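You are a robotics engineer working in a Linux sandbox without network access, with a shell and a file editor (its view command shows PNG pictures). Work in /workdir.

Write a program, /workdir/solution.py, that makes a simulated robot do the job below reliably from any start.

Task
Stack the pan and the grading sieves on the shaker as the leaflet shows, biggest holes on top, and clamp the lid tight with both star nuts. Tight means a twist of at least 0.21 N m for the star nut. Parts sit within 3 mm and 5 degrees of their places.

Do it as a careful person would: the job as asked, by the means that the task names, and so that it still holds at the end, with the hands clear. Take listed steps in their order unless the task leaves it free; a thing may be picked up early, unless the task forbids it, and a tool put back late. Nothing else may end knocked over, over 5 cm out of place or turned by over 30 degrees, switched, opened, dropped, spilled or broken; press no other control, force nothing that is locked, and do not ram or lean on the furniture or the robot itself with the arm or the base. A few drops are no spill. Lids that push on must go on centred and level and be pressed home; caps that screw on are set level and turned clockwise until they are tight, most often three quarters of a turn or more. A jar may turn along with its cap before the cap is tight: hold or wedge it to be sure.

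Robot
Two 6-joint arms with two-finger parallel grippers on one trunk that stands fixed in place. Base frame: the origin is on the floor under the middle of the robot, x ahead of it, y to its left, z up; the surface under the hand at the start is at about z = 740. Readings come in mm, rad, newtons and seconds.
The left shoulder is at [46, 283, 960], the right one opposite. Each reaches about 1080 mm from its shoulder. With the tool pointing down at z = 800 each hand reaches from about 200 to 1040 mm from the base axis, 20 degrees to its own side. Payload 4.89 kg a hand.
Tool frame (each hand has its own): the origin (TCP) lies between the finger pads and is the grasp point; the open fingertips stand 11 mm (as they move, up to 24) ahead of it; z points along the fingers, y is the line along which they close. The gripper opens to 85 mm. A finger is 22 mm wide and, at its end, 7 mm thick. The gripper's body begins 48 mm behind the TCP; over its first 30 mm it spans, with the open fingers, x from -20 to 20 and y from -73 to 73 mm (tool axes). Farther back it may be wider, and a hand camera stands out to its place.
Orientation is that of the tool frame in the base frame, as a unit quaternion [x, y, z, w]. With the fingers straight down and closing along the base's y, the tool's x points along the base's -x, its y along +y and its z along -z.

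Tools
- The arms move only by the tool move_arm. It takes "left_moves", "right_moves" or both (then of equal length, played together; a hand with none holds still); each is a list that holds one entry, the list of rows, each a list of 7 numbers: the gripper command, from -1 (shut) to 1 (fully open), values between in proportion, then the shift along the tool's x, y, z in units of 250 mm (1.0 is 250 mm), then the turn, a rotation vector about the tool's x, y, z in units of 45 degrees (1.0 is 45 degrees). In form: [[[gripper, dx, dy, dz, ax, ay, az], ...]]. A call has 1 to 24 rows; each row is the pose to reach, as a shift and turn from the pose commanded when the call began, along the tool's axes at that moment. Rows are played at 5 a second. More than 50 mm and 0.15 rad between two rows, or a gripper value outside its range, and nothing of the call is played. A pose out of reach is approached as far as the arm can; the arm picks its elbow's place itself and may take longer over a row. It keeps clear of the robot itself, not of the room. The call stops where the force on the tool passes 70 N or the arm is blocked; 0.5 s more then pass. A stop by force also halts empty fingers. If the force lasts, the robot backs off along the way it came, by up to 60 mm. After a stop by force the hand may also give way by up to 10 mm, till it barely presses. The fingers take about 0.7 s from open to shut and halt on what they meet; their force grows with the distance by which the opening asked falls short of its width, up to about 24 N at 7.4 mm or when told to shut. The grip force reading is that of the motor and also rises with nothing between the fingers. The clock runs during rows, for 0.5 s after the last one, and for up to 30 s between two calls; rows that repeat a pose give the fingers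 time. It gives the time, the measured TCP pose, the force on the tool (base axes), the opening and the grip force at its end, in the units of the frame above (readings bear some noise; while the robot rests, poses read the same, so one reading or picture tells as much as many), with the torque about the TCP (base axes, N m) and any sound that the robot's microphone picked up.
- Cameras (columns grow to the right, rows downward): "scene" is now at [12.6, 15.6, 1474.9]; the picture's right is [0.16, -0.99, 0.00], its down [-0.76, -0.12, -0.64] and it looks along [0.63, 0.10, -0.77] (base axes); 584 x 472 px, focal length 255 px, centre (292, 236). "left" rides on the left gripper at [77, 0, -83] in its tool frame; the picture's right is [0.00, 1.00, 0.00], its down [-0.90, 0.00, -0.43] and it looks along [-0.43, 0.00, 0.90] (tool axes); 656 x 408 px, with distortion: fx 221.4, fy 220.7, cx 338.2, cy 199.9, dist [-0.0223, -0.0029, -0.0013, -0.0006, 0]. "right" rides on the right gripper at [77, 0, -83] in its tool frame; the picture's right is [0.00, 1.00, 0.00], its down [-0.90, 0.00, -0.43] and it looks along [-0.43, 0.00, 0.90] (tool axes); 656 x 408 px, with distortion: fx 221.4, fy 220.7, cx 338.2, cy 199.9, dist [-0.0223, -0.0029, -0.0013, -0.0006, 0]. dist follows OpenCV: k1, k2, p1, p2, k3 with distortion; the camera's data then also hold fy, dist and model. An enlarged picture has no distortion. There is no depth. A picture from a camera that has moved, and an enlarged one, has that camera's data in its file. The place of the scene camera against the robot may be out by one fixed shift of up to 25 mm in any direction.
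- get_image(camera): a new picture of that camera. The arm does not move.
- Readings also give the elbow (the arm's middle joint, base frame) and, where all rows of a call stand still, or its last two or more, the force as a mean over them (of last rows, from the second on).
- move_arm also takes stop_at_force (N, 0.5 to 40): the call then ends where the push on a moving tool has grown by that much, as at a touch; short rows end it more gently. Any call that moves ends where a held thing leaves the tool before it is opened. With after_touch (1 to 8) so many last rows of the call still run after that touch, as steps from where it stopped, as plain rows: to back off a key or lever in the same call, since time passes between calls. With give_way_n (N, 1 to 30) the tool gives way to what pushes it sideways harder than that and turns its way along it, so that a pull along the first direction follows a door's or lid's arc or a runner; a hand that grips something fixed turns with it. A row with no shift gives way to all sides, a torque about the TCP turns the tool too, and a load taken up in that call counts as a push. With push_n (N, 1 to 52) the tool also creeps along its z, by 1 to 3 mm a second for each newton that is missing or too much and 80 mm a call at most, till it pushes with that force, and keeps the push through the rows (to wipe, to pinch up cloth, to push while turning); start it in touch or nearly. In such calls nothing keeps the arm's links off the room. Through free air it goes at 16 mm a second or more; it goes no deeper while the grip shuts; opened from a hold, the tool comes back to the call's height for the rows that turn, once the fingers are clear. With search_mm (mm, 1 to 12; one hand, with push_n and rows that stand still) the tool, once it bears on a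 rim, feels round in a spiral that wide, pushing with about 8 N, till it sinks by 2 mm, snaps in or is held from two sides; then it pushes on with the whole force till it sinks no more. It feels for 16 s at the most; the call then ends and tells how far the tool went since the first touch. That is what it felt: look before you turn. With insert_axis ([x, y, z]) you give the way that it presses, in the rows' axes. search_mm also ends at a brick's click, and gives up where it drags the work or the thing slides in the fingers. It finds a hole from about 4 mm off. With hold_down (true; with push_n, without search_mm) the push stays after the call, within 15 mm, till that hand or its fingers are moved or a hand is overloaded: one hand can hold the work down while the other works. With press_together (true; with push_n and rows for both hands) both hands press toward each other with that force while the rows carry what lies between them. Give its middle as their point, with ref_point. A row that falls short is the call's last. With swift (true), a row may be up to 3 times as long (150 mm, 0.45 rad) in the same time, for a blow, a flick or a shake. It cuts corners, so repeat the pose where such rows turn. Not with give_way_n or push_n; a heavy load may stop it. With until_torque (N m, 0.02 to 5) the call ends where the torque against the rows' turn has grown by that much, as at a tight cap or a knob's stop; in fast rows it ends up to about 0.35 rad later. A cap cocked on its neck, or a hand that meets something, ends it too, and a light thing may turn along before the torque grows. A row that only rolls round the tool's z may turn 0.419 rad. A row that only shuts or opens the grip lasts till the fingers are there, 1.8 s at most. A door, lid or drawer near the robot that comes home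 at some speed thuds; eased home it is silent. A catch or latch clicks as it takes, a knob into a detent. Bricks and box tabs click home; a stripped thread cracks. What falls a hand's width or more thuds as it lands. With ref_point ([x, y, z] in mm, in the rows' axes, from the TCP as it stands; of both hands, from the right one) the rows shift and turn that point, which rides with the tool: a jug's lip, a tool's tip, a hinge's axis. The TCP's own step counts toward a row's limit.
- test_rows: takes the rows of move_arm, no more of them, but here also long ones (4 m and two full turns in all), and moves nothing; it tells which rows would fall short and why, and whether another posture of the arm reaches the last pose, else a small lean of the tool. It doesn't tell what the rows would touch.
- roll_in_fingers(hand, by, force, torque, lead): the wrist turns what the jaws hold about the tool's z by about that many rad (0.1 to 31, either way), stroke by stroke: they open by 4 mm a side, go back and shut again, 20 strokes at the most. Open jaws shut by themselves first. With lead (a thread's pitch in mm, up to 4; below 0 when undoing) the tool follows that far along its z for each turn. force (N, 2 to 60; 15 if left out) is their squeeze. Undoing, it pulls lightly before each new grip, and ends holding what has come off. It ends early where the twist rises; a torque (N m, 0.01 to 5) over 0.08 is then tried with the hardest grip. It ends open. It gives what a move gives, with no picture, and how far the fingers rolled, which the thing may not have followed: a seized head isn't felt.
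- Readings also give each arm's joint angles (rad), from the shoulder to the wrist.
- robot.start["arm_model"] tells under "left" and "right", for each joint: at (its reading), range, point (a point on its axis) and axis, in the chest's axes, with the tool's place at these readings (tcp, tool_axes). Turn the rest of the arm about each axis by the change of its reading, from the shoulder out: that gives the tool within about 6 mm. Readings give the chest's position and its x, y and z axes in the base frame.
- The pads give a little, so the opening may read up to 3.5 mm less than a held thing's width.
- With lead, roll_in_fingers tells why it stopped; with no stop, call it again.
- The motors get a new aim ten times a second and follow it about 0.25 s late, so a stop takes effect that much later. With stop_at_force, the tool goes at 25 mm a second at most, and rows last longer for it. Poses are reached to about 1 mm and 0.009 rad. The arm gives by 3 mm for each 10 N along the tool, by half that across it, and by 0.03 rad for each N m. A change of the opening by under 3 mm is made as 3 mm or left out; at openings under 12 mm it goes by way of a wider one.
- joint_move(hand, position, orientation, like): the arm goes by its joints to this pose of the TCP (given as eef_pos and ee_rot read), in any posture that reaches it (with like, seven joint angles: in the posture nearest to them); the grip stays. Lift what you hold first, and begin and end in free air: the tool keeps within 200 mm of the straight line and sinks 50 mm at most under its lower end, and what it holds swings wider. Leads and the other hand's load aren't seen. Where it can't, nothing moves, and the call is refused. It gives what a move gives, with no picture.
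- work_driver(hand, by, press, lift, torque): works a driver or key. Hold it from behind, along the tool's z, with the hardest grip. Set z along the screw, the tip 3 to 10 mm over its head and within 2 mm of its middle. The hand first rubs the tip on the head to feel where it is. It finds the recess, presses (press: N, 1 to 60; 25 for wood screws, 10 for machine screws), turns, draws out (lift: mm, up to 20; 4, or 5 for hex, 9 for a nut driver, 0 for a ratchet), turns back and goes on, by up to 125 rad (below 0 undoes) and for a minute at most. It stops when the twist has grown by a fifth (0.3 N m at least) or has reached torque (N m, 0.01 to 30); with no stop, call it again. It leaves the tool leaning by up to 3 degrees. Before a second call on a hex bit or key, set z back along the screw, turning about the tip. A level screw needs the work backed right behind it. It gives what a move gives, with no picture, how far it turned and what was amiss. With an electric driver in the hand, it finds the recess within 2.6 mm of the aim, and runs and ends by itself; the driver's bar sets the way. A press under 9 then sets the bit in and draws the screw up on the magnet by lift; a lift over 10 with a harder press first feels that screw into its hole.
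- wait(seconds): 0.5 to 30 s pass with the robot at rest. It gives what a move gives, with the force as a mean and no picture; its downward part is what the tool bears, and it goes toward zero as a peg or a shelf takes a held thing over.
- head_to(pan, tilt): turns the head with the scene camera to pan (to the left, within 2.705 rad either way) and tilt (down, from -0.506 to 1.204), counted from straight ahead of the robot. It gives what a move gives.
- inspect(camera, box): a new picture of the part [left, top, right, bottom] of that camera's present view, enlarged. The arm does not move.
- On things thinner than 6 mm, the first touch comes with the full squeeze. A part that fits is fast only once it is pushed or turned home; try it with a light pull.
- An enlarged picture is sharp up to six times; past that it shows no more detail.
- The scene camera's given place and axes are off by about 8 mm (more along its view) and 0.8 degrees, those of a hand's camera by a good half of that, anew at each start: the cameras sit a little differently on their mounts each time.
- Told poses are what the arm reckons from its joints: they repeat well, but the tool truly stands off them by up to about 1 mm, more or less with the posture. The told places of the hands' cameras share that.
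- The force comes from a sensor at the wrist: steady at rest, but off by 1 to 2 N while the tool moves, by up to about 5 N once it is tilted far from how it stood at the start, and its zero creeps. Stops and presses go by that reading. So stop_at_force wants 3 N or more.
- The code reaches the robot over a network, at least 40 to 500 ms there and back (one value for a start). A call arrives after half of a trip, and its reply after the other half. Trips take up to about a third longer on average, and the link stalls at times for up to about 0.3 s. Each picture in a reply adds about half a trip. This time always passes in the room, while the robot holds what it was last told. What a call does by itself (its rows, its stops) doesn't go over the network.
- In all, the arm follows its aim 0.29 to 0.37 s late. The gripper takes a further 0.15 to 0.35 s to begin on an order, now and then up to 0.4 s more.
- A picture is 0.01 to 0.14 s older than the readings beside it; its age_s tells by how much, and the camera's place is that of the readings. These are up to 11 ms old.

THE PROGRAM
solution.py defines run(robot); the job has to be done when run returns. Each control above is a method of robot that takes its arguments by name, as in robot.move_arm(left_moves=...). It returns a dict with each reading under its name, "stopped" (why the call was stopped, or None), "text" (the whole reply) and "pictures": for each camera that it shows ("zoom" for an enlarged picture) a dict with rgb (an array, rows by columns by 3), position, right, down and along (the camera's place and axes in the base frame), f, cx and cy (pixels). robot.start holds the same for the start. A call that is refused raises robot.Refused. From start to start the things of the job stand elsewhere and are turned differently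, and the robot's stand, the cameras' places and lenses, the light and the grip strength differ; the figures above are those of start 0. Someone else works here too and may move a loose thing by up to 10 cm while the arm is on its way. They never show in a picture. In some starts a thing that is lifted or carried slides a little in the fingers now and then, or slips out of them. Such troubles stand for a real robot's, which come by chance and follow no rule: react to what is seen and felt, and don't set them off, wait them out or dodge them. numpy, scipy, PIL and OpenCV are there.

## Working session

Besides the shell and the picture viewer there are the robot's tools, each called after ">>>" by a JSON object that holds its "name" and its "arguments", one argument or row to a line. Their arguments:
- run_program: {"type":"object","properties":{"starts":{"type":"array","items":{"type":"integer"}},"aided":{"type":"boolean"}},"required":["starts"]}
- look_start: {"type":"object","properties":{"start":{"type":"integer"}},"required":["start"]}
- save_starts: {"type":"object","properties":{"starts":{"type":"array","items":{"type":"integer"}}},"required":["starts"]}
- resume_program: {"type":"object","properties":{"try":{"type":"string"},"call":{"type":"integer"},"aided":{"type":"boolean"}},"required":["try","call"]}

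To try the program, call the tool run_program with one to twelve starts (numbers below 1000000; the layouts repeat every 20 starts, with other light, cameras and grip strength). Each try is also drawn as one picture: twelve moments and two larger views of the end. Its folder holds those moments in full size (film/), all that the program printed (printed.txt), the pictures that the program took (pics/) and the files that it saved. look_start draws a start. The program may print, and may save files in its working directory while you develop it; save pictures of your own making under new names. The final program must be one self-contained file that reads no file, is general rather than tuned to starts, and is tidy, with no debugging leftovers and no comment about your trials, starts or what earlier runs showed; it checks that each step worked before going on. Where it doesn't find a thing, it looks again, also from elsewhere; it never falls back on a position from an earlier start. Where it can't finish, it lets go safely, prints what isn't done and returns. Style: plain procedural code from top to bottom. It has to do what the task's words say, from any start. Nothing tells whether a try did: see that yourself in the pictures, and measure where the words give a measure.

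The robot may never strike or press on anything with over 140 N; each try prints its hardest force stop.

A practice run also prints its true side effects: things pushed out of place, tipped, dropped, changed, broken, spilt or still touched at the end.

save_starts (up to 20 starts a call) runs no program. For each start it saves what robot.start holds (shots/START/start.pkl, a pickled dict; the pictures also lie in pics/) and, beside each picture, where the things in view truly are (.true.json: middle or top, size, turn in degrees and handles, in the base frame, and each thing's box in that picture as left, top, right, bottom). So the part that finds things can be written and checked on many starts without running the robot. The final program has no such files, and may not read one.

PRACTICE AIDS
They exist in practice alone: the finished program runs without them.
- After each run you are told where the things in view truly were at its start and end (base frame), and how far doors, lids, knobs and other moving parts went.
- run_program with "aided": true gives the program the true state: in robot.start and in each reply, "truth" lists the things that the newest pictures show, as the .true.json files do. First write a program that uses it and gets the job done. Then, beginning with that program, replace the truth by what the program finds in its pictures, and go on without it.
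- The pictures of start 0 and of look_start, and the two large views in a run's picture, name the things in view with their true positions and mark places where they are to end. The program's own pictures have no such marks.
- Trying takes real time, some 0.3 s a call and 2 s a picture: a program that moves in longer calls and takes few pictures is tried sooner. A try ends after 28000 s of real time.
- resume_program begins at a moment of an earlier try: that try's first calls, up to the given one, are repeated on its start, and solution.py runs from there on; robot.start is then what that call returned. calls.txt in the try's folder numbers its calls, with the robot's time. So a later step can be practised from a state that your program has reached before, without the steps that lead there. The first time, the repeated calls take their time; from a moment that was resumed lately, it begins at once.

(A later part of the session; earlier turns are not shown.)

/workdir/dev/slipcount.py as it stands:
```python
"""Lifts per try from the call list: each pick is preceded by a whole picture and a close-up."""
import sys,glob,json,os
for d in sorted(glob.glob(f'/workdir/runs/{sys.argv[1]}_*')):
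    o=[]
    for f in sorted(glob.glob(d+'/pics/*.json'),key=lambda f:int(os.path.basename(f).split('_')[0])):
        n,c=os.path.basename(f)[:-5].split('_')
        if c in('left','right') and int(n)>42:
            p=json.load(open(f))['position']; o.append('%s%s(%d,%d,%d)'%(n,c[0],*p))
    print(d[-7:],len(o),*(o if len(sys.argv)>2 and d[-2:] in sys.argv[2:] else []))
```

>>> {"name": "run_program", "arguments": {
  "starts": [76,77,78,79,80,81,82,83,87,89,90,94]
}}

```text
start 76: the program ran to its end; ended at 708 s after 334 calls; force stops 0; side effects: none; picture: runs/034_start76/film.png
truly, at the start (base frame, mm): catch pan middle [532.0, -294.0, 757.0], turned -141.0 degrees; grading sieve middle [731.0, 161.0, 757.0], turned -13.0 degrees; grading sieve middle [432.0, -47.0, 757.0], turned -9.0 degrees; grading sieve middle [440.0, 263.0, 757.0], turned 17.0 degrees; grading sieve middle [692.0, -343.0, 757.0], turned 136.0 degrees; grading sieve middle [483.0, 99.0, 757.0], turned -22.0 degrees; clamp lid middle [720.0, 328.0, 760.0], turned -4.0 degrees; star nut middle [702.0, -224.0, 750.0], turned -119.0 degrees; star nut middle [806.0, -105.0, 750.0], turned 119.0 degrees
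truly, at the end (base frame, mm): catch pan middle [619.0, -61.0, 801.0], turned -101.0 degrees; grading sieve middle [620.0, -61.0, 829.0], turned -28.0 degrees; grading sieve middle [621.0, -60.0, 857.0], turned -24.0 degrees; grading sieve middle [621.0, -61.0, 885.0], turned -28.0 degrees; grading sieve middle [620.0, -61.0, 913.0], turned 106.0 degrees; grading sieve middle [620.0, -61.0, 941.0], turned -51.0 degrees; clamp lid middle [620.0, -61.0, 973.0], turned -89.0 degrees; star nut middle [620.0, -130.0, 980.0], turned -180.0 degrees; star nut middle [620.0, 10.0, 980.0], turned 124.0 degrees
The first nut holds 0.37 N m.
The second nut holds 0.44 N m.

start 77: the program ran to its end; ended at 656 s after 322 calls; force stops 0; side effects: none; picture: runs/034_start77/film.png
truly, at the start (base frame, mm): catch pan middle [420.0, -290.0, 757.0], turned -86.0 degrees; grading sieve middle [728.0, 231.0, 757.0], turned 40.0 degrees; grading sieve middle [424.0, -89.0, 757.0], turned -121.0 degrees; grading sieve middle [533.0, 415.0, 757.0], turned -174.0 degrees; grading sieve middle [623.0, -307.0, 757.0], turned -155.0 degrees; grading sieve middle [537.0, 229.0, 757.0], turned 30.0 degrees; clamp lid middle [710.0, 408.0, 760.0], turned -31.0 degrees; star nut middle [805.0, 29.0, 750.0], turned 68.0 degrees; star nut middle [760.0, -69.0, 750.0], turned -26.0 degrees; leaflet middle [934.0, 377.0, 873.0], turned -91.0 degrees
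truly, at the end (base frame, mm): catch pan middle [620.0, 40.0, 801.0], turned -36.0 degrees; grading sieve middle [620.0, 40.0, 829.0], turned 71.0 degrees; grading sieve middle [620.0, 40.0, 857.0], turned -137.0 degrees; grading sieve middle [620.0, 40.0, 885.0], turned 144.0 degrees; grading sieve middle [620.0, 40.0, 913.0], turned -127.0 degrees; grading sieve middle [620.0, 39.0, 941.0], turned -1.0 degrees; clamp lid middle [620.0, 39.0, 973.0], turned -90.0 degrees; star nut middle [620.0, -30.0, 980.0], turned 45.0 degrees; star nut middle [620.0, 110.0, 980.0], turned -113.0 degrees
The first nut holds 0.47 N m.
The second nut holds 0.40 N m.

start 78: the program ran to its end; ended at 611 s after 313 calls; force stops 0; side effects: none; picture: runs/034_start78/film.png
truly, at the start (base frame, mm): catch pan middle [684.0, -277.0, 757.0], turned -82.0 degrees; grading sieve middle [784.0, 294.0, 757.0], turned 90.0 degrees; grading sieve middle [545.0, -124.0, 757.0], turned -13.0 degrees; grading sieve middle [600.0, 469.0, 757.0], turned -169.0 degrees; grading sieve middle [831.0, -172.0, 757.0], turned -117.0 degrees; grading sieve middle [552.0, 212.0, 757.0], turned 46.0 degrees; clamp lid middle [810.0, 456.0, 760.0], turned -154.0 degrees; star nut middle [860.0, -30.0, 750.0], turned 0.0 degrees; star nut middle [598.0, 33.0, 750.0], turned -53.0 degrees
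truly, at the end (base frame, mm): catch pan middle [720.0, 90.0, 801.0], turned -45.0 degrees; grading sieve middle [720.0, 91.0, 829.0], turned 51.0 degrees; grading sieve middle [720.0, 92.0, 857.0], turned 6.0 degrees; grading sieve middle [720.0, 92.0, 885.0], turned 136.0 degrees; grading sieve middle [720.0, 92.0, 913.0], turned -126.0 degrees; grading sieve middle [720.0, 91.0, 941.0], turned 25.0 degrees; clamp lid middle [720.0, 90.0, 973.0], turned -90.0 degrees; star nut middle [720.0, 20.0, 980.0], turned 68.0 degrees; star nut middle [720.0, 160.0, 980.0], turned -155.0 degrees
The first nut holds 0.34 N m.
The second nut holds 0.38 N m.

start 79: the program ran to its end; ended at 602 s after 293 calls; force stops 0; side effects: none; picture: runs/034_start79/film.png
truly, at the start (base frame, mm): catch pan middle [673.0, -327.0, 757.0], turned -94.0 degrees; grading sieve middle [699.0, 219.0, 757.0], turned 171.0 degrees; grading sieve middle [820.0, 3.0, 757.0], turned -144.0 degrees; grading sieve middle [460.0, 461.0, 757.0], turned -99.0 degrees; grading sieve middle [357.0, -130.0, 757.0], turned -70.0 degrees; grading sieve middle [392.0, 172.0, 757.0], turned -51.0 degrees; clamp lid middle [728.0, 399.0, 760.0], turned 167.0 degrees; star nut middle [427.0, 25.0, 750.0], turned -22.0 degrees; star nut middle [520.0, -163.0, 750.0], turned -139.0 degrees
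truly, at the end (base frame, mm): catch pan middle [620.0, 40.0, 801.0], turned -32.0 degrees; grading sieve middle [620.0, 40.0, 829.0], turned -144.0 degrees; grading sieve middle [620.0, 41.0, 857.0], turned -159.0 degrees; grading sieve middle [620.0, 41.0, 885.0], turned -160.0 degrees; grading sieve middle [620.0, 40.0, 913.0], turned -83.0 degrees; grading sieve middle [620.0, 40.0, 941.0], turned -18.0 degrees; clamp lid middle [620.0, 40.0, 973.0], turned 90.0 degrees; star nut middle [620.0, -30.0, 980.0], turned -8.0 degrees; star nut middle [620.0, 110.0, 980.0], turned -132.0 degrees
The first nut holds 0.36 N m.
The second nut holds 0.46 N m.

start 80: the program ran to its end; ended at 629 s after 291 calls; force stops 0; side effects: none; picture: runs/034_start80/film.png
truly, at the start (base frame, mm): catch pan middle [524.0, -284.0, 757.0], turned 66.0 degrees; grading sieve middle [818.0, 119.0, 757.0], turned 83.0 degrees; grading sieve middle [563.0, -63.0, 757.0], turned 108.0 degrees; grading sieve middle [378.0, 386.0, 757.0], turned 173.0 degrees; grading sieve middle [732.0, -218.0, 757.0], turned 21.0 degrees; grading sieve middle [506.0, 179.0, 757.0], turned 75.0 degrees; clamp lid middle [723.0, 331.0, 760.0], turned -17.0 degrees; star nut middle [809.0, -45.0, 750.0], turned -9.0 degrees; star nut middle [827.0, 9.0, 750.0], turned -97.0 degrees
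truly, at the end (base frame, mm): catch pan middle [670.0, 89.0, 801.0], turned 112.0 degrees; grading sieve middle [670.0, 89.0, 829.0], turned -22.0 degrees; grading sieve middle [671.0, 89.0, 857.0], turned 123.0 degrees; grading sieve middle [670.0, 89.0, 885.0], turned 114.0 degrees; grading sieve middle [671.0, 89.0, 913.0], turned 6.0 degrees; grading sieve middle [671.0, 89.0, 941.0], turned 59.0 degrees; clamp lid middle [670.0, 89.0, 973.0], turned -90.0 degrees; star nut middle [670.0, 20.0, 980.0], turned -5.0 degrees; star nut middle [670.0, 160.0, 980.0], turned 164.0 degrees
The first nut holds 0.34 N m.
The second nut holds 0.52 N m.

start 81: the program ran to its end; ended at 662 s after 297 calls; force stops 0; side effects: none; picture: runs/034_start81/film.png
truly, at the start (base frame, mm): catch pan middle [709.0, -103.0, 757.0], turned 56.0 degrees; grading sieve middle [785.0, 357.0, 757.0], turned -167.0 degrees; grading sieve middle [538.0, -91.0, 757.0], turned -29.0 degrees; grading sieve middle [646.0, 518.0, 757.0], turned 19.0 degrees; grading sieve middle [879.0, -147.0, 757.0], turned 140.0 degrees; grading sieve middle [516.0, 304.0, 757.0], turned -124.0 degrees; clamp lid middle [806.0, 544.0, 760.0], turned -75.0 degrees; star nut middle [856.0, 261.0, 750.0], turned -108.0 degrees; star nut middle [856.0, 131.0, 750.0], turned -47.0 degrees
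truly, at the end (base frame, mm): catch pan middle [720.0, 140.0, 801.0], turned 85.0 degrees; grading sieve middle [720.0, 140.0, 829.0], turned 176.0 degrees; grading sieve middle [719.0, 140.0, 857.0], turned 0.0 degrees; grading sieve middle [720.0, 140.0, 885.0], turned -28.0 degrees; grading sieve middle [721.0, 140.0, 913.0], turned 159.0 degrees; grading sieve middle [720.0, 140.0, 941.0], turned -139.0 degrees; clamp lid middle [720.0, 139.0, 973.0], turned -90.0 degrees; star nut middle [720.0, 210.0, 980.0], turned -102.0 degrees; star nut middle [720.0, 70.0, 980.0], turned -143.0 degrees
The first nut holds 0.32 N m.
The second nut holds 0.40 N m.

start 82: the program ran to its end; ended at 951 s after 509 calls; force stops 0; side effects: none; picture: runs/034_start82/film.png
truly, at the start (base frame, mm): catch pan middle [606.0, -312.0, 757.0], turned -173.0 degrees; grading sieve middle [902.0, 135.0, 757.0], turned -131.0 degrees; grading sieve middle [816.0, -169.0, 757.0], turned 73.0 degrees; grading sieve middle [614.0, 317.0, 757.0], turned -155.0 degrees; grading sieve middle [897.0, -331.0, 757.0], turned 74.0 degrees; grading sieve middle [580.0, 174.0, 757.0], turned 174.0 degrees; clamp lid middle [839.0, 456.0, 760.0], turned -140.0 degrees; star nut middle [764.0, 225.0, 750.0], turned 123.0 degrees; star nut middle [609.0, 81.0, 750.0], turned 85.0 degrees
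truly, at the end (base frame, mm): catch pan middle [770.0, 40.0, 801.0], turned -117.0 degrees; grading sieve middle [770.0, 40.0, 829.0], turned -62.0 degrees; grading sieve middle [770.0, 40.0, 857.0], turned 70.0 degrees; grading sieve middle [770.0, 40.0, 885.0], turned 155.0 degrees; grading sieve middle [770.0, 40.0, 913.0], turned 117.0 degrees; grading sieve middle [770.0, 39.0, 941.0], turned 128.0 degrees; clamp lid middle [771.0, 39.0, 973.0], turned -90.0 degrees; star nut middle [770.0, -30.0, 980.0], turned 55.0 degrees; star nut middle [770.0, 110.0, 980.0], turned 99.0 degrees
The first nut holds 0.36 N m.
The second nut holds 0.33 N m.

start 83: the program ran to its end; ended at 660 s after 313 calls; force stops 0; side effects: none; picture: runs/034_start83/film.png
truly, at the start (base frame, mm): catch pan middle [587.0, -323.0, 757.0], turned -89.0 degrees; grading sieve middle [1015.0, -21.0, 757.0], turned -124.0 degrees; grading sieve middle [689.0, -167.0, 757.0], turned -34.0 degrees; grading sieve middle [720.0, 391.0, 757.0], turned -2.0 degrees; grading sieve middle [916.0, -414.0, 757.0], turned 73.0 degrees; grading sieve middle [734.0, 245.0, 757.0], turned -125.0 degrees; clamp lid middle [926.0, 381.0, 760.0], turned -14.0 degrees; star nut middle [896.0, -109.0, 750.0], turned 75.0 degrees; star nut middle [828.0, -206.0, 750.0], turned 143.0 degrees
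truly, at the end (base frame, mm): catch pan middle [820.0, 40.0, 801.0], turned -44.0 degrees; grading sieve middle [820.0, 40.0, 829.0], turned -51.0 degrees; grading sieve middle [821.0, 40.0, 857.0], turned -5.0 degrees; grading sieve middle [821.0, 41.0, 885.0], turned -46.0 degrees; grading sieve middle [820.0, 41.0, 913.0], turned 75.0 degrees; grading sieve middle [820.0, 40.0, 941.0], turned -125.0 degrees; clamp lid middle [819.0, 40.0, 973.0], turned -90.0 degrees; star nut middle [820.0, -30.0, 980.0], turned 40.0 degrees; star nut middle [820.0, 110.0, 980.0], turned 122.0 degrees
The first nut holds 0.41 N m.
The second nut holds 0.40 N m.

start 87: the program ran to its end; ended at 597 s after 304 calls; force stops 0; side effects: none; picture: runs/034_start87/film.png
truly, at the start (base frame, mm): catch pan middle [550.0, -326.0, 757.0], turned -99.0 degrees; grading sieve middle [778.0, 208.0, 757.0], turned 83.0 degrees; grading sieve middle [568.0, -181.0, 757.0], turned -62.0 degrees; grading sieve middle [435.0, 418.0, 757.0], turned 42.0 degrees; grading sieve middle [784.0, -323.0, 757.0], turned -169.0 degrees; grading sieve middle [478.0, 6.0, 757.0], turned -4.0 degrees; clamp lid middle [591.0, 242.0, 760.0], turned 102.0 degrees; star nut middle [797.0, 50.0, 750.0], turned -107.0 degrees; star nut middle [779.0, -167.0, 750.0], turned -54.0 degrees
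truly, at the end (base frame, mm): catch pan middle [670.0, 40.0, 801.0], turned -56.0 degrees; grading sieve middle [670.0, 39.0, 829.0], turned 73.0 degrees; grading sieve middle [670.0, 40.0, 857.0], turned -31.0 degrees; grading sieve middle [670.0, 40.0, 885.0], turned -17.0 degrees; grading sieve middle [671.0, 40.0, 913.0], turned 176.0 degrees; grading sieve middle [671.0, 40.0, 941.0], turned -35.0 degrees; clamp lid middle [670.0, 40.0, 973.0], turned 90.0 degrees; star nut middle [670.0, 110.0, 980.0], turned -73.0 degrees; star nut middle [670.0, -30.0, 980.0], turned -65.0 degrees
The first nut holds 0.38 N m.
The second nut holds 0.33 N m.

start 89: the program ran to its end; ended at 718 s after 323 calls; force stops 0; side effects: none; picture: runs/034_start89/film.png
truly, at the start (base frame, mm): catch pan middle [622.0, -273.0, 757.0], turned 179.0 degrees; grading sieve middle [958.0, 105.0, 757.0], turned 13.0 degrees; grading sieve middle [655.0, -130.0, 757.0], turned -51.0 degrees; grading sieve middle [582.0, 470.0, 757.0], turned -62.0 degrees; grading sieve middle [963.0, -153.0, 757.0], turned -4.0 degrees; grading sieve middle [634.0, 281.0, 757.0], turned -148.0 degrees; clamp lid middle [834.0, 439.0, 760.0], turned 4.0 degrees; star nut middle [820.0, -57.0, 750.0], turned 166.0 degrees; star nut middle [764.0, -174.0, 750.0], turned 69.0 degrees
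truly, at the end (base frame, mm): catch pan middle [770.0, 140.0, 801.0], turned -121.0 degrees; grading sieve middle [770.0, 140.0, 829.0], turned 58.0 degrees; grading sieve middle [771.0, 140.0, 857.0], turned -18.0 degrees; grading sieve middle [770.0, 140.0, 885.0], turned -108.0 degrees; grading sieve middle [770.0, 140.0, 913.0], turned -3.0 degrees; grading sieve middle [770.0, 140.0, 941.0], turned -165.0 degrees; clamp lid middle [770.0, 140.0, 973.0], turned 90.0 degrees; star nut middle [770.0, 70.0, 980.0], turned -131.0 degrees; star nut middle [770.0, 210.0, 980.0], turned 61.0 degrees
The first nut holds 0.35 N m.
The second nut holds 0.38 N m.

start 90: the program ran to its end; ended at 612 s after 300 calls; force stops 0; side effects: none; picture: runs/034_start90/film.png
truly, at the start (base frame, mm): catch pan middle [502.0, -252.0, 757.0], turned 15.0 degrees; grading sieve middle [862.0, -77.0, 757.0], turned -142.0 degrees; grading sieve middle [482.0, -1.0, 757.0], turned 102.0 degrees; grading sieve middle [561.0, 388.0, 757.0], turned 28.0 degrees; grading sieve middle [909.0, -254.0, 757.0], turned 114.0 degrees; grading sieve middle [576.0, 155.0, 757.0], turned 74.0 degrees; clamp lid middle [867.0, 391.0, 760.0], turned -3.0 degrees; star nut middle [718.0, -77.0, 750.0], turned 145.0 degrees; star nut middle [630.0, -176.0, 750.0], turned 52.0 degrees
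truly, at the end (base frame, mm): catch pan middle [770.0, 90.0, 801.0], turned 59.0 degrees; grading sieve middle [770.0, 90.0, 829.0], turned -127.0 degrees; grading sieve middle [770.0, 90.0, 857.0], turned 124.0 degrees; grading sieve middle [771.0, 90.0, 885.0], turned -16.0 degrees; grading sieve middle [771.0, 90.0, 913.0], turned 118.0 degrees; grading sieve middle [770.0, 90.0, 941.0], turned 59.0 degrees; clamp lid middle [770.0, 90.0, 973.0], turned -90.0 degrees; star nut middle [770.0, 160.0, 980.0], turned 127.0 degrees; star nut middle [770.0, 20.0, 980.0], turned 51.0 degrees
The first nut holds 0.38 N m.
The second nut holds 0.46 N m.

start 94: the program ran to its end; ended at 643 s after 303 calls; force stops 0; side effects: none; picture: runs/034_start94/film.png
truly, at the start (base frame, mm): catch pan middle [713.0, -242.0, 757.0], turned -35.0 degrees; grading sieve middle [876.0, 353.0, 757.0], turned 163.0 degrees; grading sieve middle [582.0, -12.0, 757.0], turned -129.0 degrees; grading sieve middle [659.0, 459.0, 757.0], turned 7.0 degrees; grading sieve middle [980.0, -90.0, 757.0], turned -1.0 degrees; grading sieve middle [602.0, 178.0, 757.0], turned -38.0 degrees; clamp lid middle [842.0, 537.0, 760.0], turned -117.0 degrees; star nut middle [956.0, 156.0, 750.0], turned 172.0 degrees; star nut middle [851.0, -88.0, 750.0], turned -128.0 degrees
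truly, at the end (base frame, mm): catch pan middle [770.0, 90.0, 801.0], turned 11.0 degrees; grading sieve middle [770.0, 89.0, 829.0], turned 149.0 degrees; grading sieve middle [770.0, 90.0, 857.0], turned -114.0 degrees; grading sieve middle [770.0, 90.0, 885.0], turned -38.0 degrees; grading sieve middle [769.0, 90.0, 913.0], turned 0.0 degrees; grading sieve middle [770.0, 90.0, 941.0], turned -9.0 degrees; clamp lid middle [770.0, 90.0, 973.0], turned -90.0 degrees; star nut middle [770.0, 160.0, 980.0], turned 84.0 degrees; star nut middle [770.0, 20.0, 980.0], turned -86.0 degrees
The first nut holds 0.34 N m.
The second nut holds 0.41 N m.
```

```bash
cd /workdir && python3 dev/slipcount.py 034 76 77 78 79 80 81 82 83 87 89 90 94 | sed 's/[0-9]*\([lr]\)(/\1(/g' | cut -c1-480; python3 - <<'E'
L=[l.split() for l in open('/workdir/runs/034_start82/calls.txt')]
print(''.join(('|%s:'%l[0] if l[3][0]=='g' else '')+l[3][0] for l in L if l[0].isdigit()))
E
```

```text
start76 17 r(654,1,1136) r(523,-200,927) l(661,225,927) l(361,12,927) l(352,282,928) r(591,-318,927) r(391,118,928) l(644,326,927) r(729,-126,920) r(729,-126,979) r(729,-46,949) r(458,-66,951) l(454,-130,1133) l(516,-111,925) l(416,-120,982) l(415,-88,919) r(685,-295,920)
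start77 14 r(647,106,1136) r(438,-207,929) l(648,190,929) l(339,-130,928) l(341,-131,988) l(353,-29,928) l(442,434,929) l(544,-231,927) l(594,-220,929) r(512,-379,929) r(510,143,928) l(631,407,928) r(786,103,921) r(741,3,920)
start78 9 r(710,-192,928) l(701,337,928) l(537,-31,928) l(506,486,928) r(767,-112,929) r(463,231,927) l(726,453,928) r(787,-49,920) l(518,49,920)
start79 11 r(724,-246,929) l(616,181,927) l(609,199,927) l(683,190,928) l(793,-90,927) l(495,374,928) l(422,-192,927) l(395,80,926) l(644,397,928) l(464,94,919) r(454,-201,920)
start80 11 r(694,159,1136) r(543,-199,928) l(757,50,928) l(533,22,929) l(285,353,927) r(652,-181,928) r(413,197,928) l(644,331,928) r(767,-113,920) r(750,24,921) r(785,56,933)
start81 13 r(720,186,1141) l(794,147,933) l(463,104,935) l(617,-119,928) l(756,268,927) l(454,-135,930) l(671,404,928) r(832,-66,929) r(427,324,930) l(726,538,928) l(785,617,928) l(871,334,921) l(527,92,921)
start82 23 r(608,-231,927) r(576,-190,929) l(819,162,927) r(744,-231,928) r(611,221,928) r(794,-347,927) r(549,88,929) r(759,-49,1121) r(714,-35,1093) r(711,-36,1065) r(708,-38,1039) r(703,-21,1015) r(700,-23,986) r(741,-414,927) r(769,-195,927) r(656,-261,929) r(500,-341,928) r(558,138,927) r(500,-138,928) l(769,470,928) l(782,407,928) l(568,16,920) l(784,300,920)
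start83 12 r(591,-239,927) r(979,14,957) r(967,0,960) l(910,156,877) l(609,-211,926) l(740,312,927) r(839,-361,927) l(653,210,928) l(858,391,926) r(898,-170,919) r(829,-127,919) l(549,-107,920)
start87 11 r(821,134,910) r(568,-240,928) l(708,271,926) l(562,-88,927) l(347,417,928) r(686,-278,928) r(479,94,928) l(524,241,928) l(574,317,927) l(522,206,920) r(713,-212,920)
start89 15 r(765,176,1141) r(637,-185,930) l(871,85,929) l(860,110,985) l(865,107,928) l(572,-168,928) l(599,383,929) r(894,-94,929) r(546,301,929) l(758,442,930) l(756,434,988) l(753,431,927) r(744,-75,921) r(688,-177,922) l(551,-107,922)
start90 10 r(513,-164,929) r(838,9,928) r(451,88,928) l(469,414,928) r(840,-200,928) r(489,182,929) l(794,395,927) l(673,-122,919) r(683,-8,920) l(554,-125,920)
start94 10 r(738,-153,928) l(805,419,928) l(549,74,927) l(566,477,927) r(870,-132,893) r(538,115,926) l(764,539,926) l(807,468,929) r(785,-125,919) l(932,241,909)
mmiimimimimi|13:gmimi|18:gmmimimimi|28:gmimi|33:gm|35:gim|38:gimmmmmimimmimmimm|56:gimmmmmimimmimmmimmmimmimm|82:gimmmmmimimmimmim|99:gimmmmmimimmimmim|116:gimmmmmimimmimmim|133:gimmmmmimimmimmimmimim|155:gimmmmmimmmmmimim|172:gimmmmmmimmmmmimim|190:gimmmmmmimmmmmimim|208:gimmmmmmimmmmmimim|226:gimmmmmmimmmmmimim|244:gimmmmmimmmmm|257:gimmmmmimimmimmim|274:gimmmmmimimmimmim|291:gimmmmmimimmimmim|308:gimmmmmimimmimmim|325:gimmmmmimimmimmim|342:gimmmmmimimmimmimm|360:gim|363:gimmmmmimimmmimmim|381:gimmmmmiimimmimmmimmmimmmmmmmmmmmmmmmmmmmmmmmmmmmim|432:gimmmmmiimimmimmmmmmmmmmmmmmmmmmmmmmmmmmmmmmmmmmmmimmmmmmmmmmmmmmmmimmmmmmmmim
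```

View /workdir/runs/034_start82/film.png

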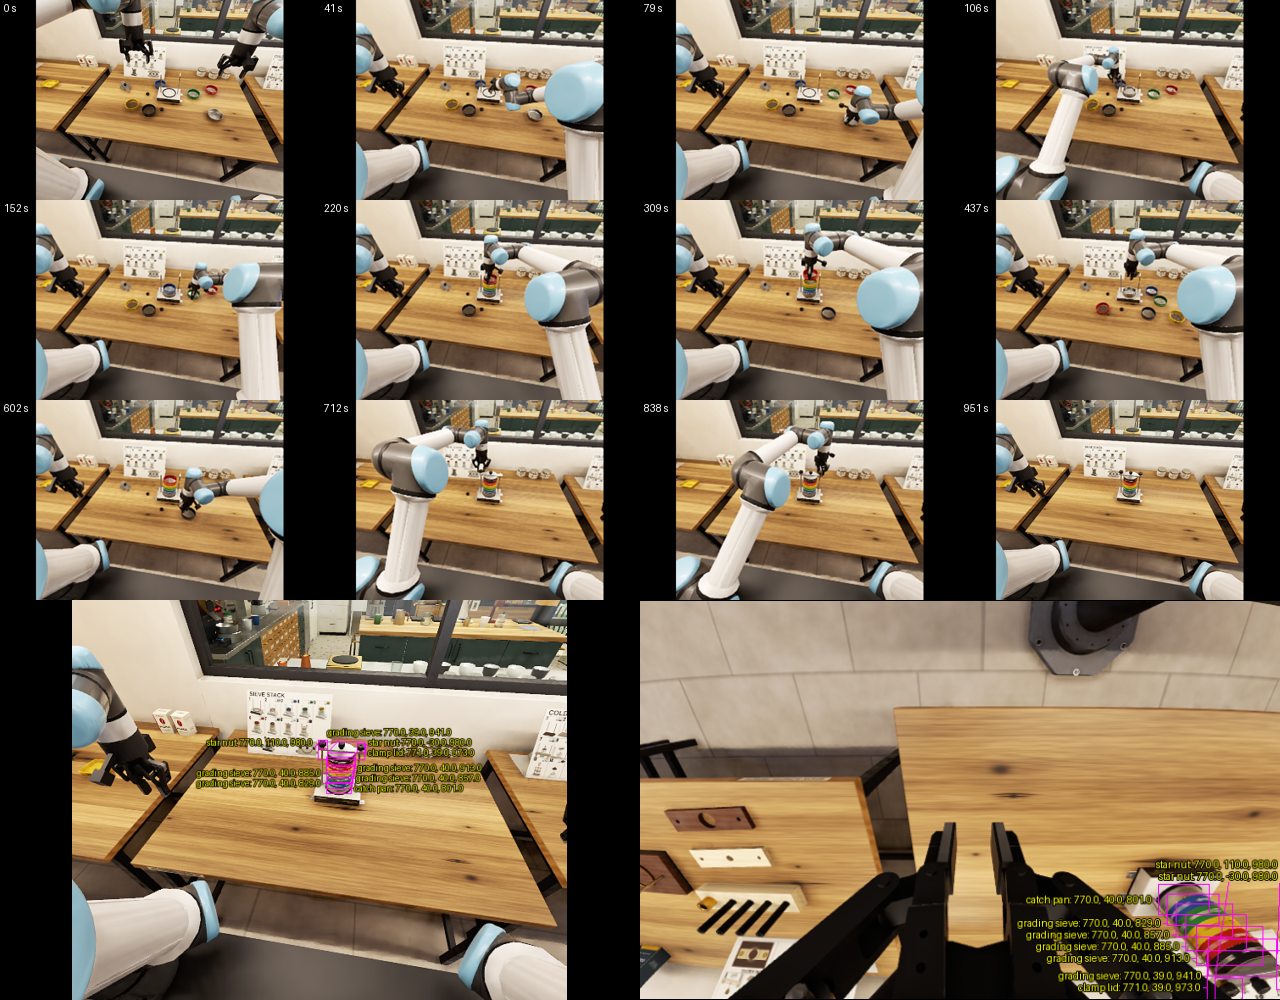

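```bash
cd /workdir && cmp solution.py /tmp/solution_034.py && echo same && wc -l solution.py && ls runs | tail -30 && cat runs/034_start82/printed.txt | tail -20 && sed -n 120,165p runs/034_start82/calls.txt | cut -c1-200 && ls runs/034_start82/pics | head -150
```

```text
same
1560 solution.py
027_start58
028_start58
029_start63
030_start63
031_start64
031_start65
031_start66
031_start67
031_start68
031_start69
031_start70
031_start71
031_start72
031_start73
031_start74
031_start75
032_start70
033_start70
034_start76
034_start77
034_start78
034_start79
034_start80
034_start81
034_start82
034_start83
034_start87
034_start89
034_start90
034_start94
The first nut holds 0.36 N m.
The second nut holds 0.33 N m.
120 209.0 s move_arm
121 210.9 s move_arm
122 214.6 s move_arm
123 214.6 s inspect
124 217.3 s move_arm
125 217.3 s inspect
126 219.7 s move_arm
127 223.0 s move_arm
128 223.1 s inspect
129 225.3 s move_arm
130 226.6 s move_arm
131 226.7 s inspect
132 230.0 s move_arm
133 230.1 s get_image
134 230.3 s inspect
135 232.3 s move_arm
136 234.7 s move_arm
137 236.4 s move_arm
138 238.4 s move_arm
139 240.6 s move_arm
140 240.7 s inspect
141 243.2 s move_arm
142 243.3 s inspect
143 245.7 s move_arm
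144 248.9 s move_arm
145 248.9 s inspect
146 251.2 s move_arm
147 252.5 s move_arm
148 252.6 s inspect
149 254.9 s move_arm
150 257.2 s move_arm
151 257.3 s inspect
152 262.0 s move_arm
153 262.1 s inspect
154 265.8 s move_arm
155 265.9 s get_image
156 266.1 s inspect
157 268.1 s move_arm
158 270.4 s move_arm
159 272.2 s move_arm
160 274.1 s move_arm
161 277.4 s move_arm
162 277.4 s inspect
163 279.5 s move_arm
164 281.7 s move_arm
165 283.6 s move_arm
000_left.json
000_left.png
000_right.json
000_right.png
000_scene.json
000_scene.png
004_zoom.json
004_zoom.png
005_zoom.json
005_zoom.png
007_zoom.json
007_zoom.png
010_zoom.json
010_zoom.png
012_zoom.json
012_zoom.png
015_zoom.json
015_zoom.png
016_left.json
016_left.png
019_zoom.json
019_zoom.png
021_zoom.json
021_zoom.png
022_left.json
022_left.png
026_zoom.json
026_zoom.png
029_zoom.json
029_zoom.png
031_zoom.json
031_zoom.png
034_zoom.json
034_zoom.png
035_right.json
035_right.png
038_zoom.json
038_zoom.png
040_zoom.json
040_zoom.png
041_right.json
041_right.png
045_right.json
045_right.png
046_zoom.json
046_zoom.png
048_right.json
048_right.png
049_zoom.json
049_zoom.png
057_zoom.json
057_zoom.png
060_zoom.json
060_zoom.png
064_zoom.json
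064_zoom.png
067_zoom.json
067_zoom.png
071_left.json
071_left.png
072_zoom.json
072_zoom.png
080_zoom.json
080_zoom.png
083_zoom.json
083_zoom.png
086_zoom.json
086_zoom.png
091_zoom.json
091_zoom.png
096_zoom.json
096_zoom.png
099_zoom.json
099_zoom.png
103_right.json
103_right.png
104_zoom.json
104_zoom.png
111_zoom.json
111_zoom.png
114_zoom.json
114_zoom.png
117_zoom.json
117_zoom.png
121_zoom.json
121_zoom.png
123_right.json
123_right.png
124_zoom.json
124_zoom.png
131_zoom.json
131_zoom.png
133_zoom.json
133_zoom.png
137_zoom.json
137_zoom.png
140_zoom.json
140_zoom.png
142_right.json
142_right.png
143_zoom.json
143_zoom.png
150_zoom.json
150_zoom.png
152_zoom.json
152_zoom.png
156_zoom.json
156_zoom.png
159_zoom.json
159_zoom.png
161_right.json
161_right.png
162_zoom.json
162_zoom.png
169_zoom.json
169_zoom.png
171_zoom.json
171_zoom.png
175_zoom.json
175_zoom.png
178_zoom.json
178_zoom.png
181_zoom.json
181_zoom.png
184_zoom.json
184_zoom.png
186_right.json
186_right.png
187_zoom.json
187_zoom.png
194_zoom.json
194_zoom.png
200_zoom.json
200_zoom.png
203_zoom.json
203_zoom.png
205_right.json
205_right.png
206_zoom.json
206_zoom.png
214_zoom.json
214_zoom.png
220_zoom.json
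220_zoom.png
223_zoom.json
223_zoom.png
225_right.json
225_right.png
226_zoom.json
226_zoom.png
```

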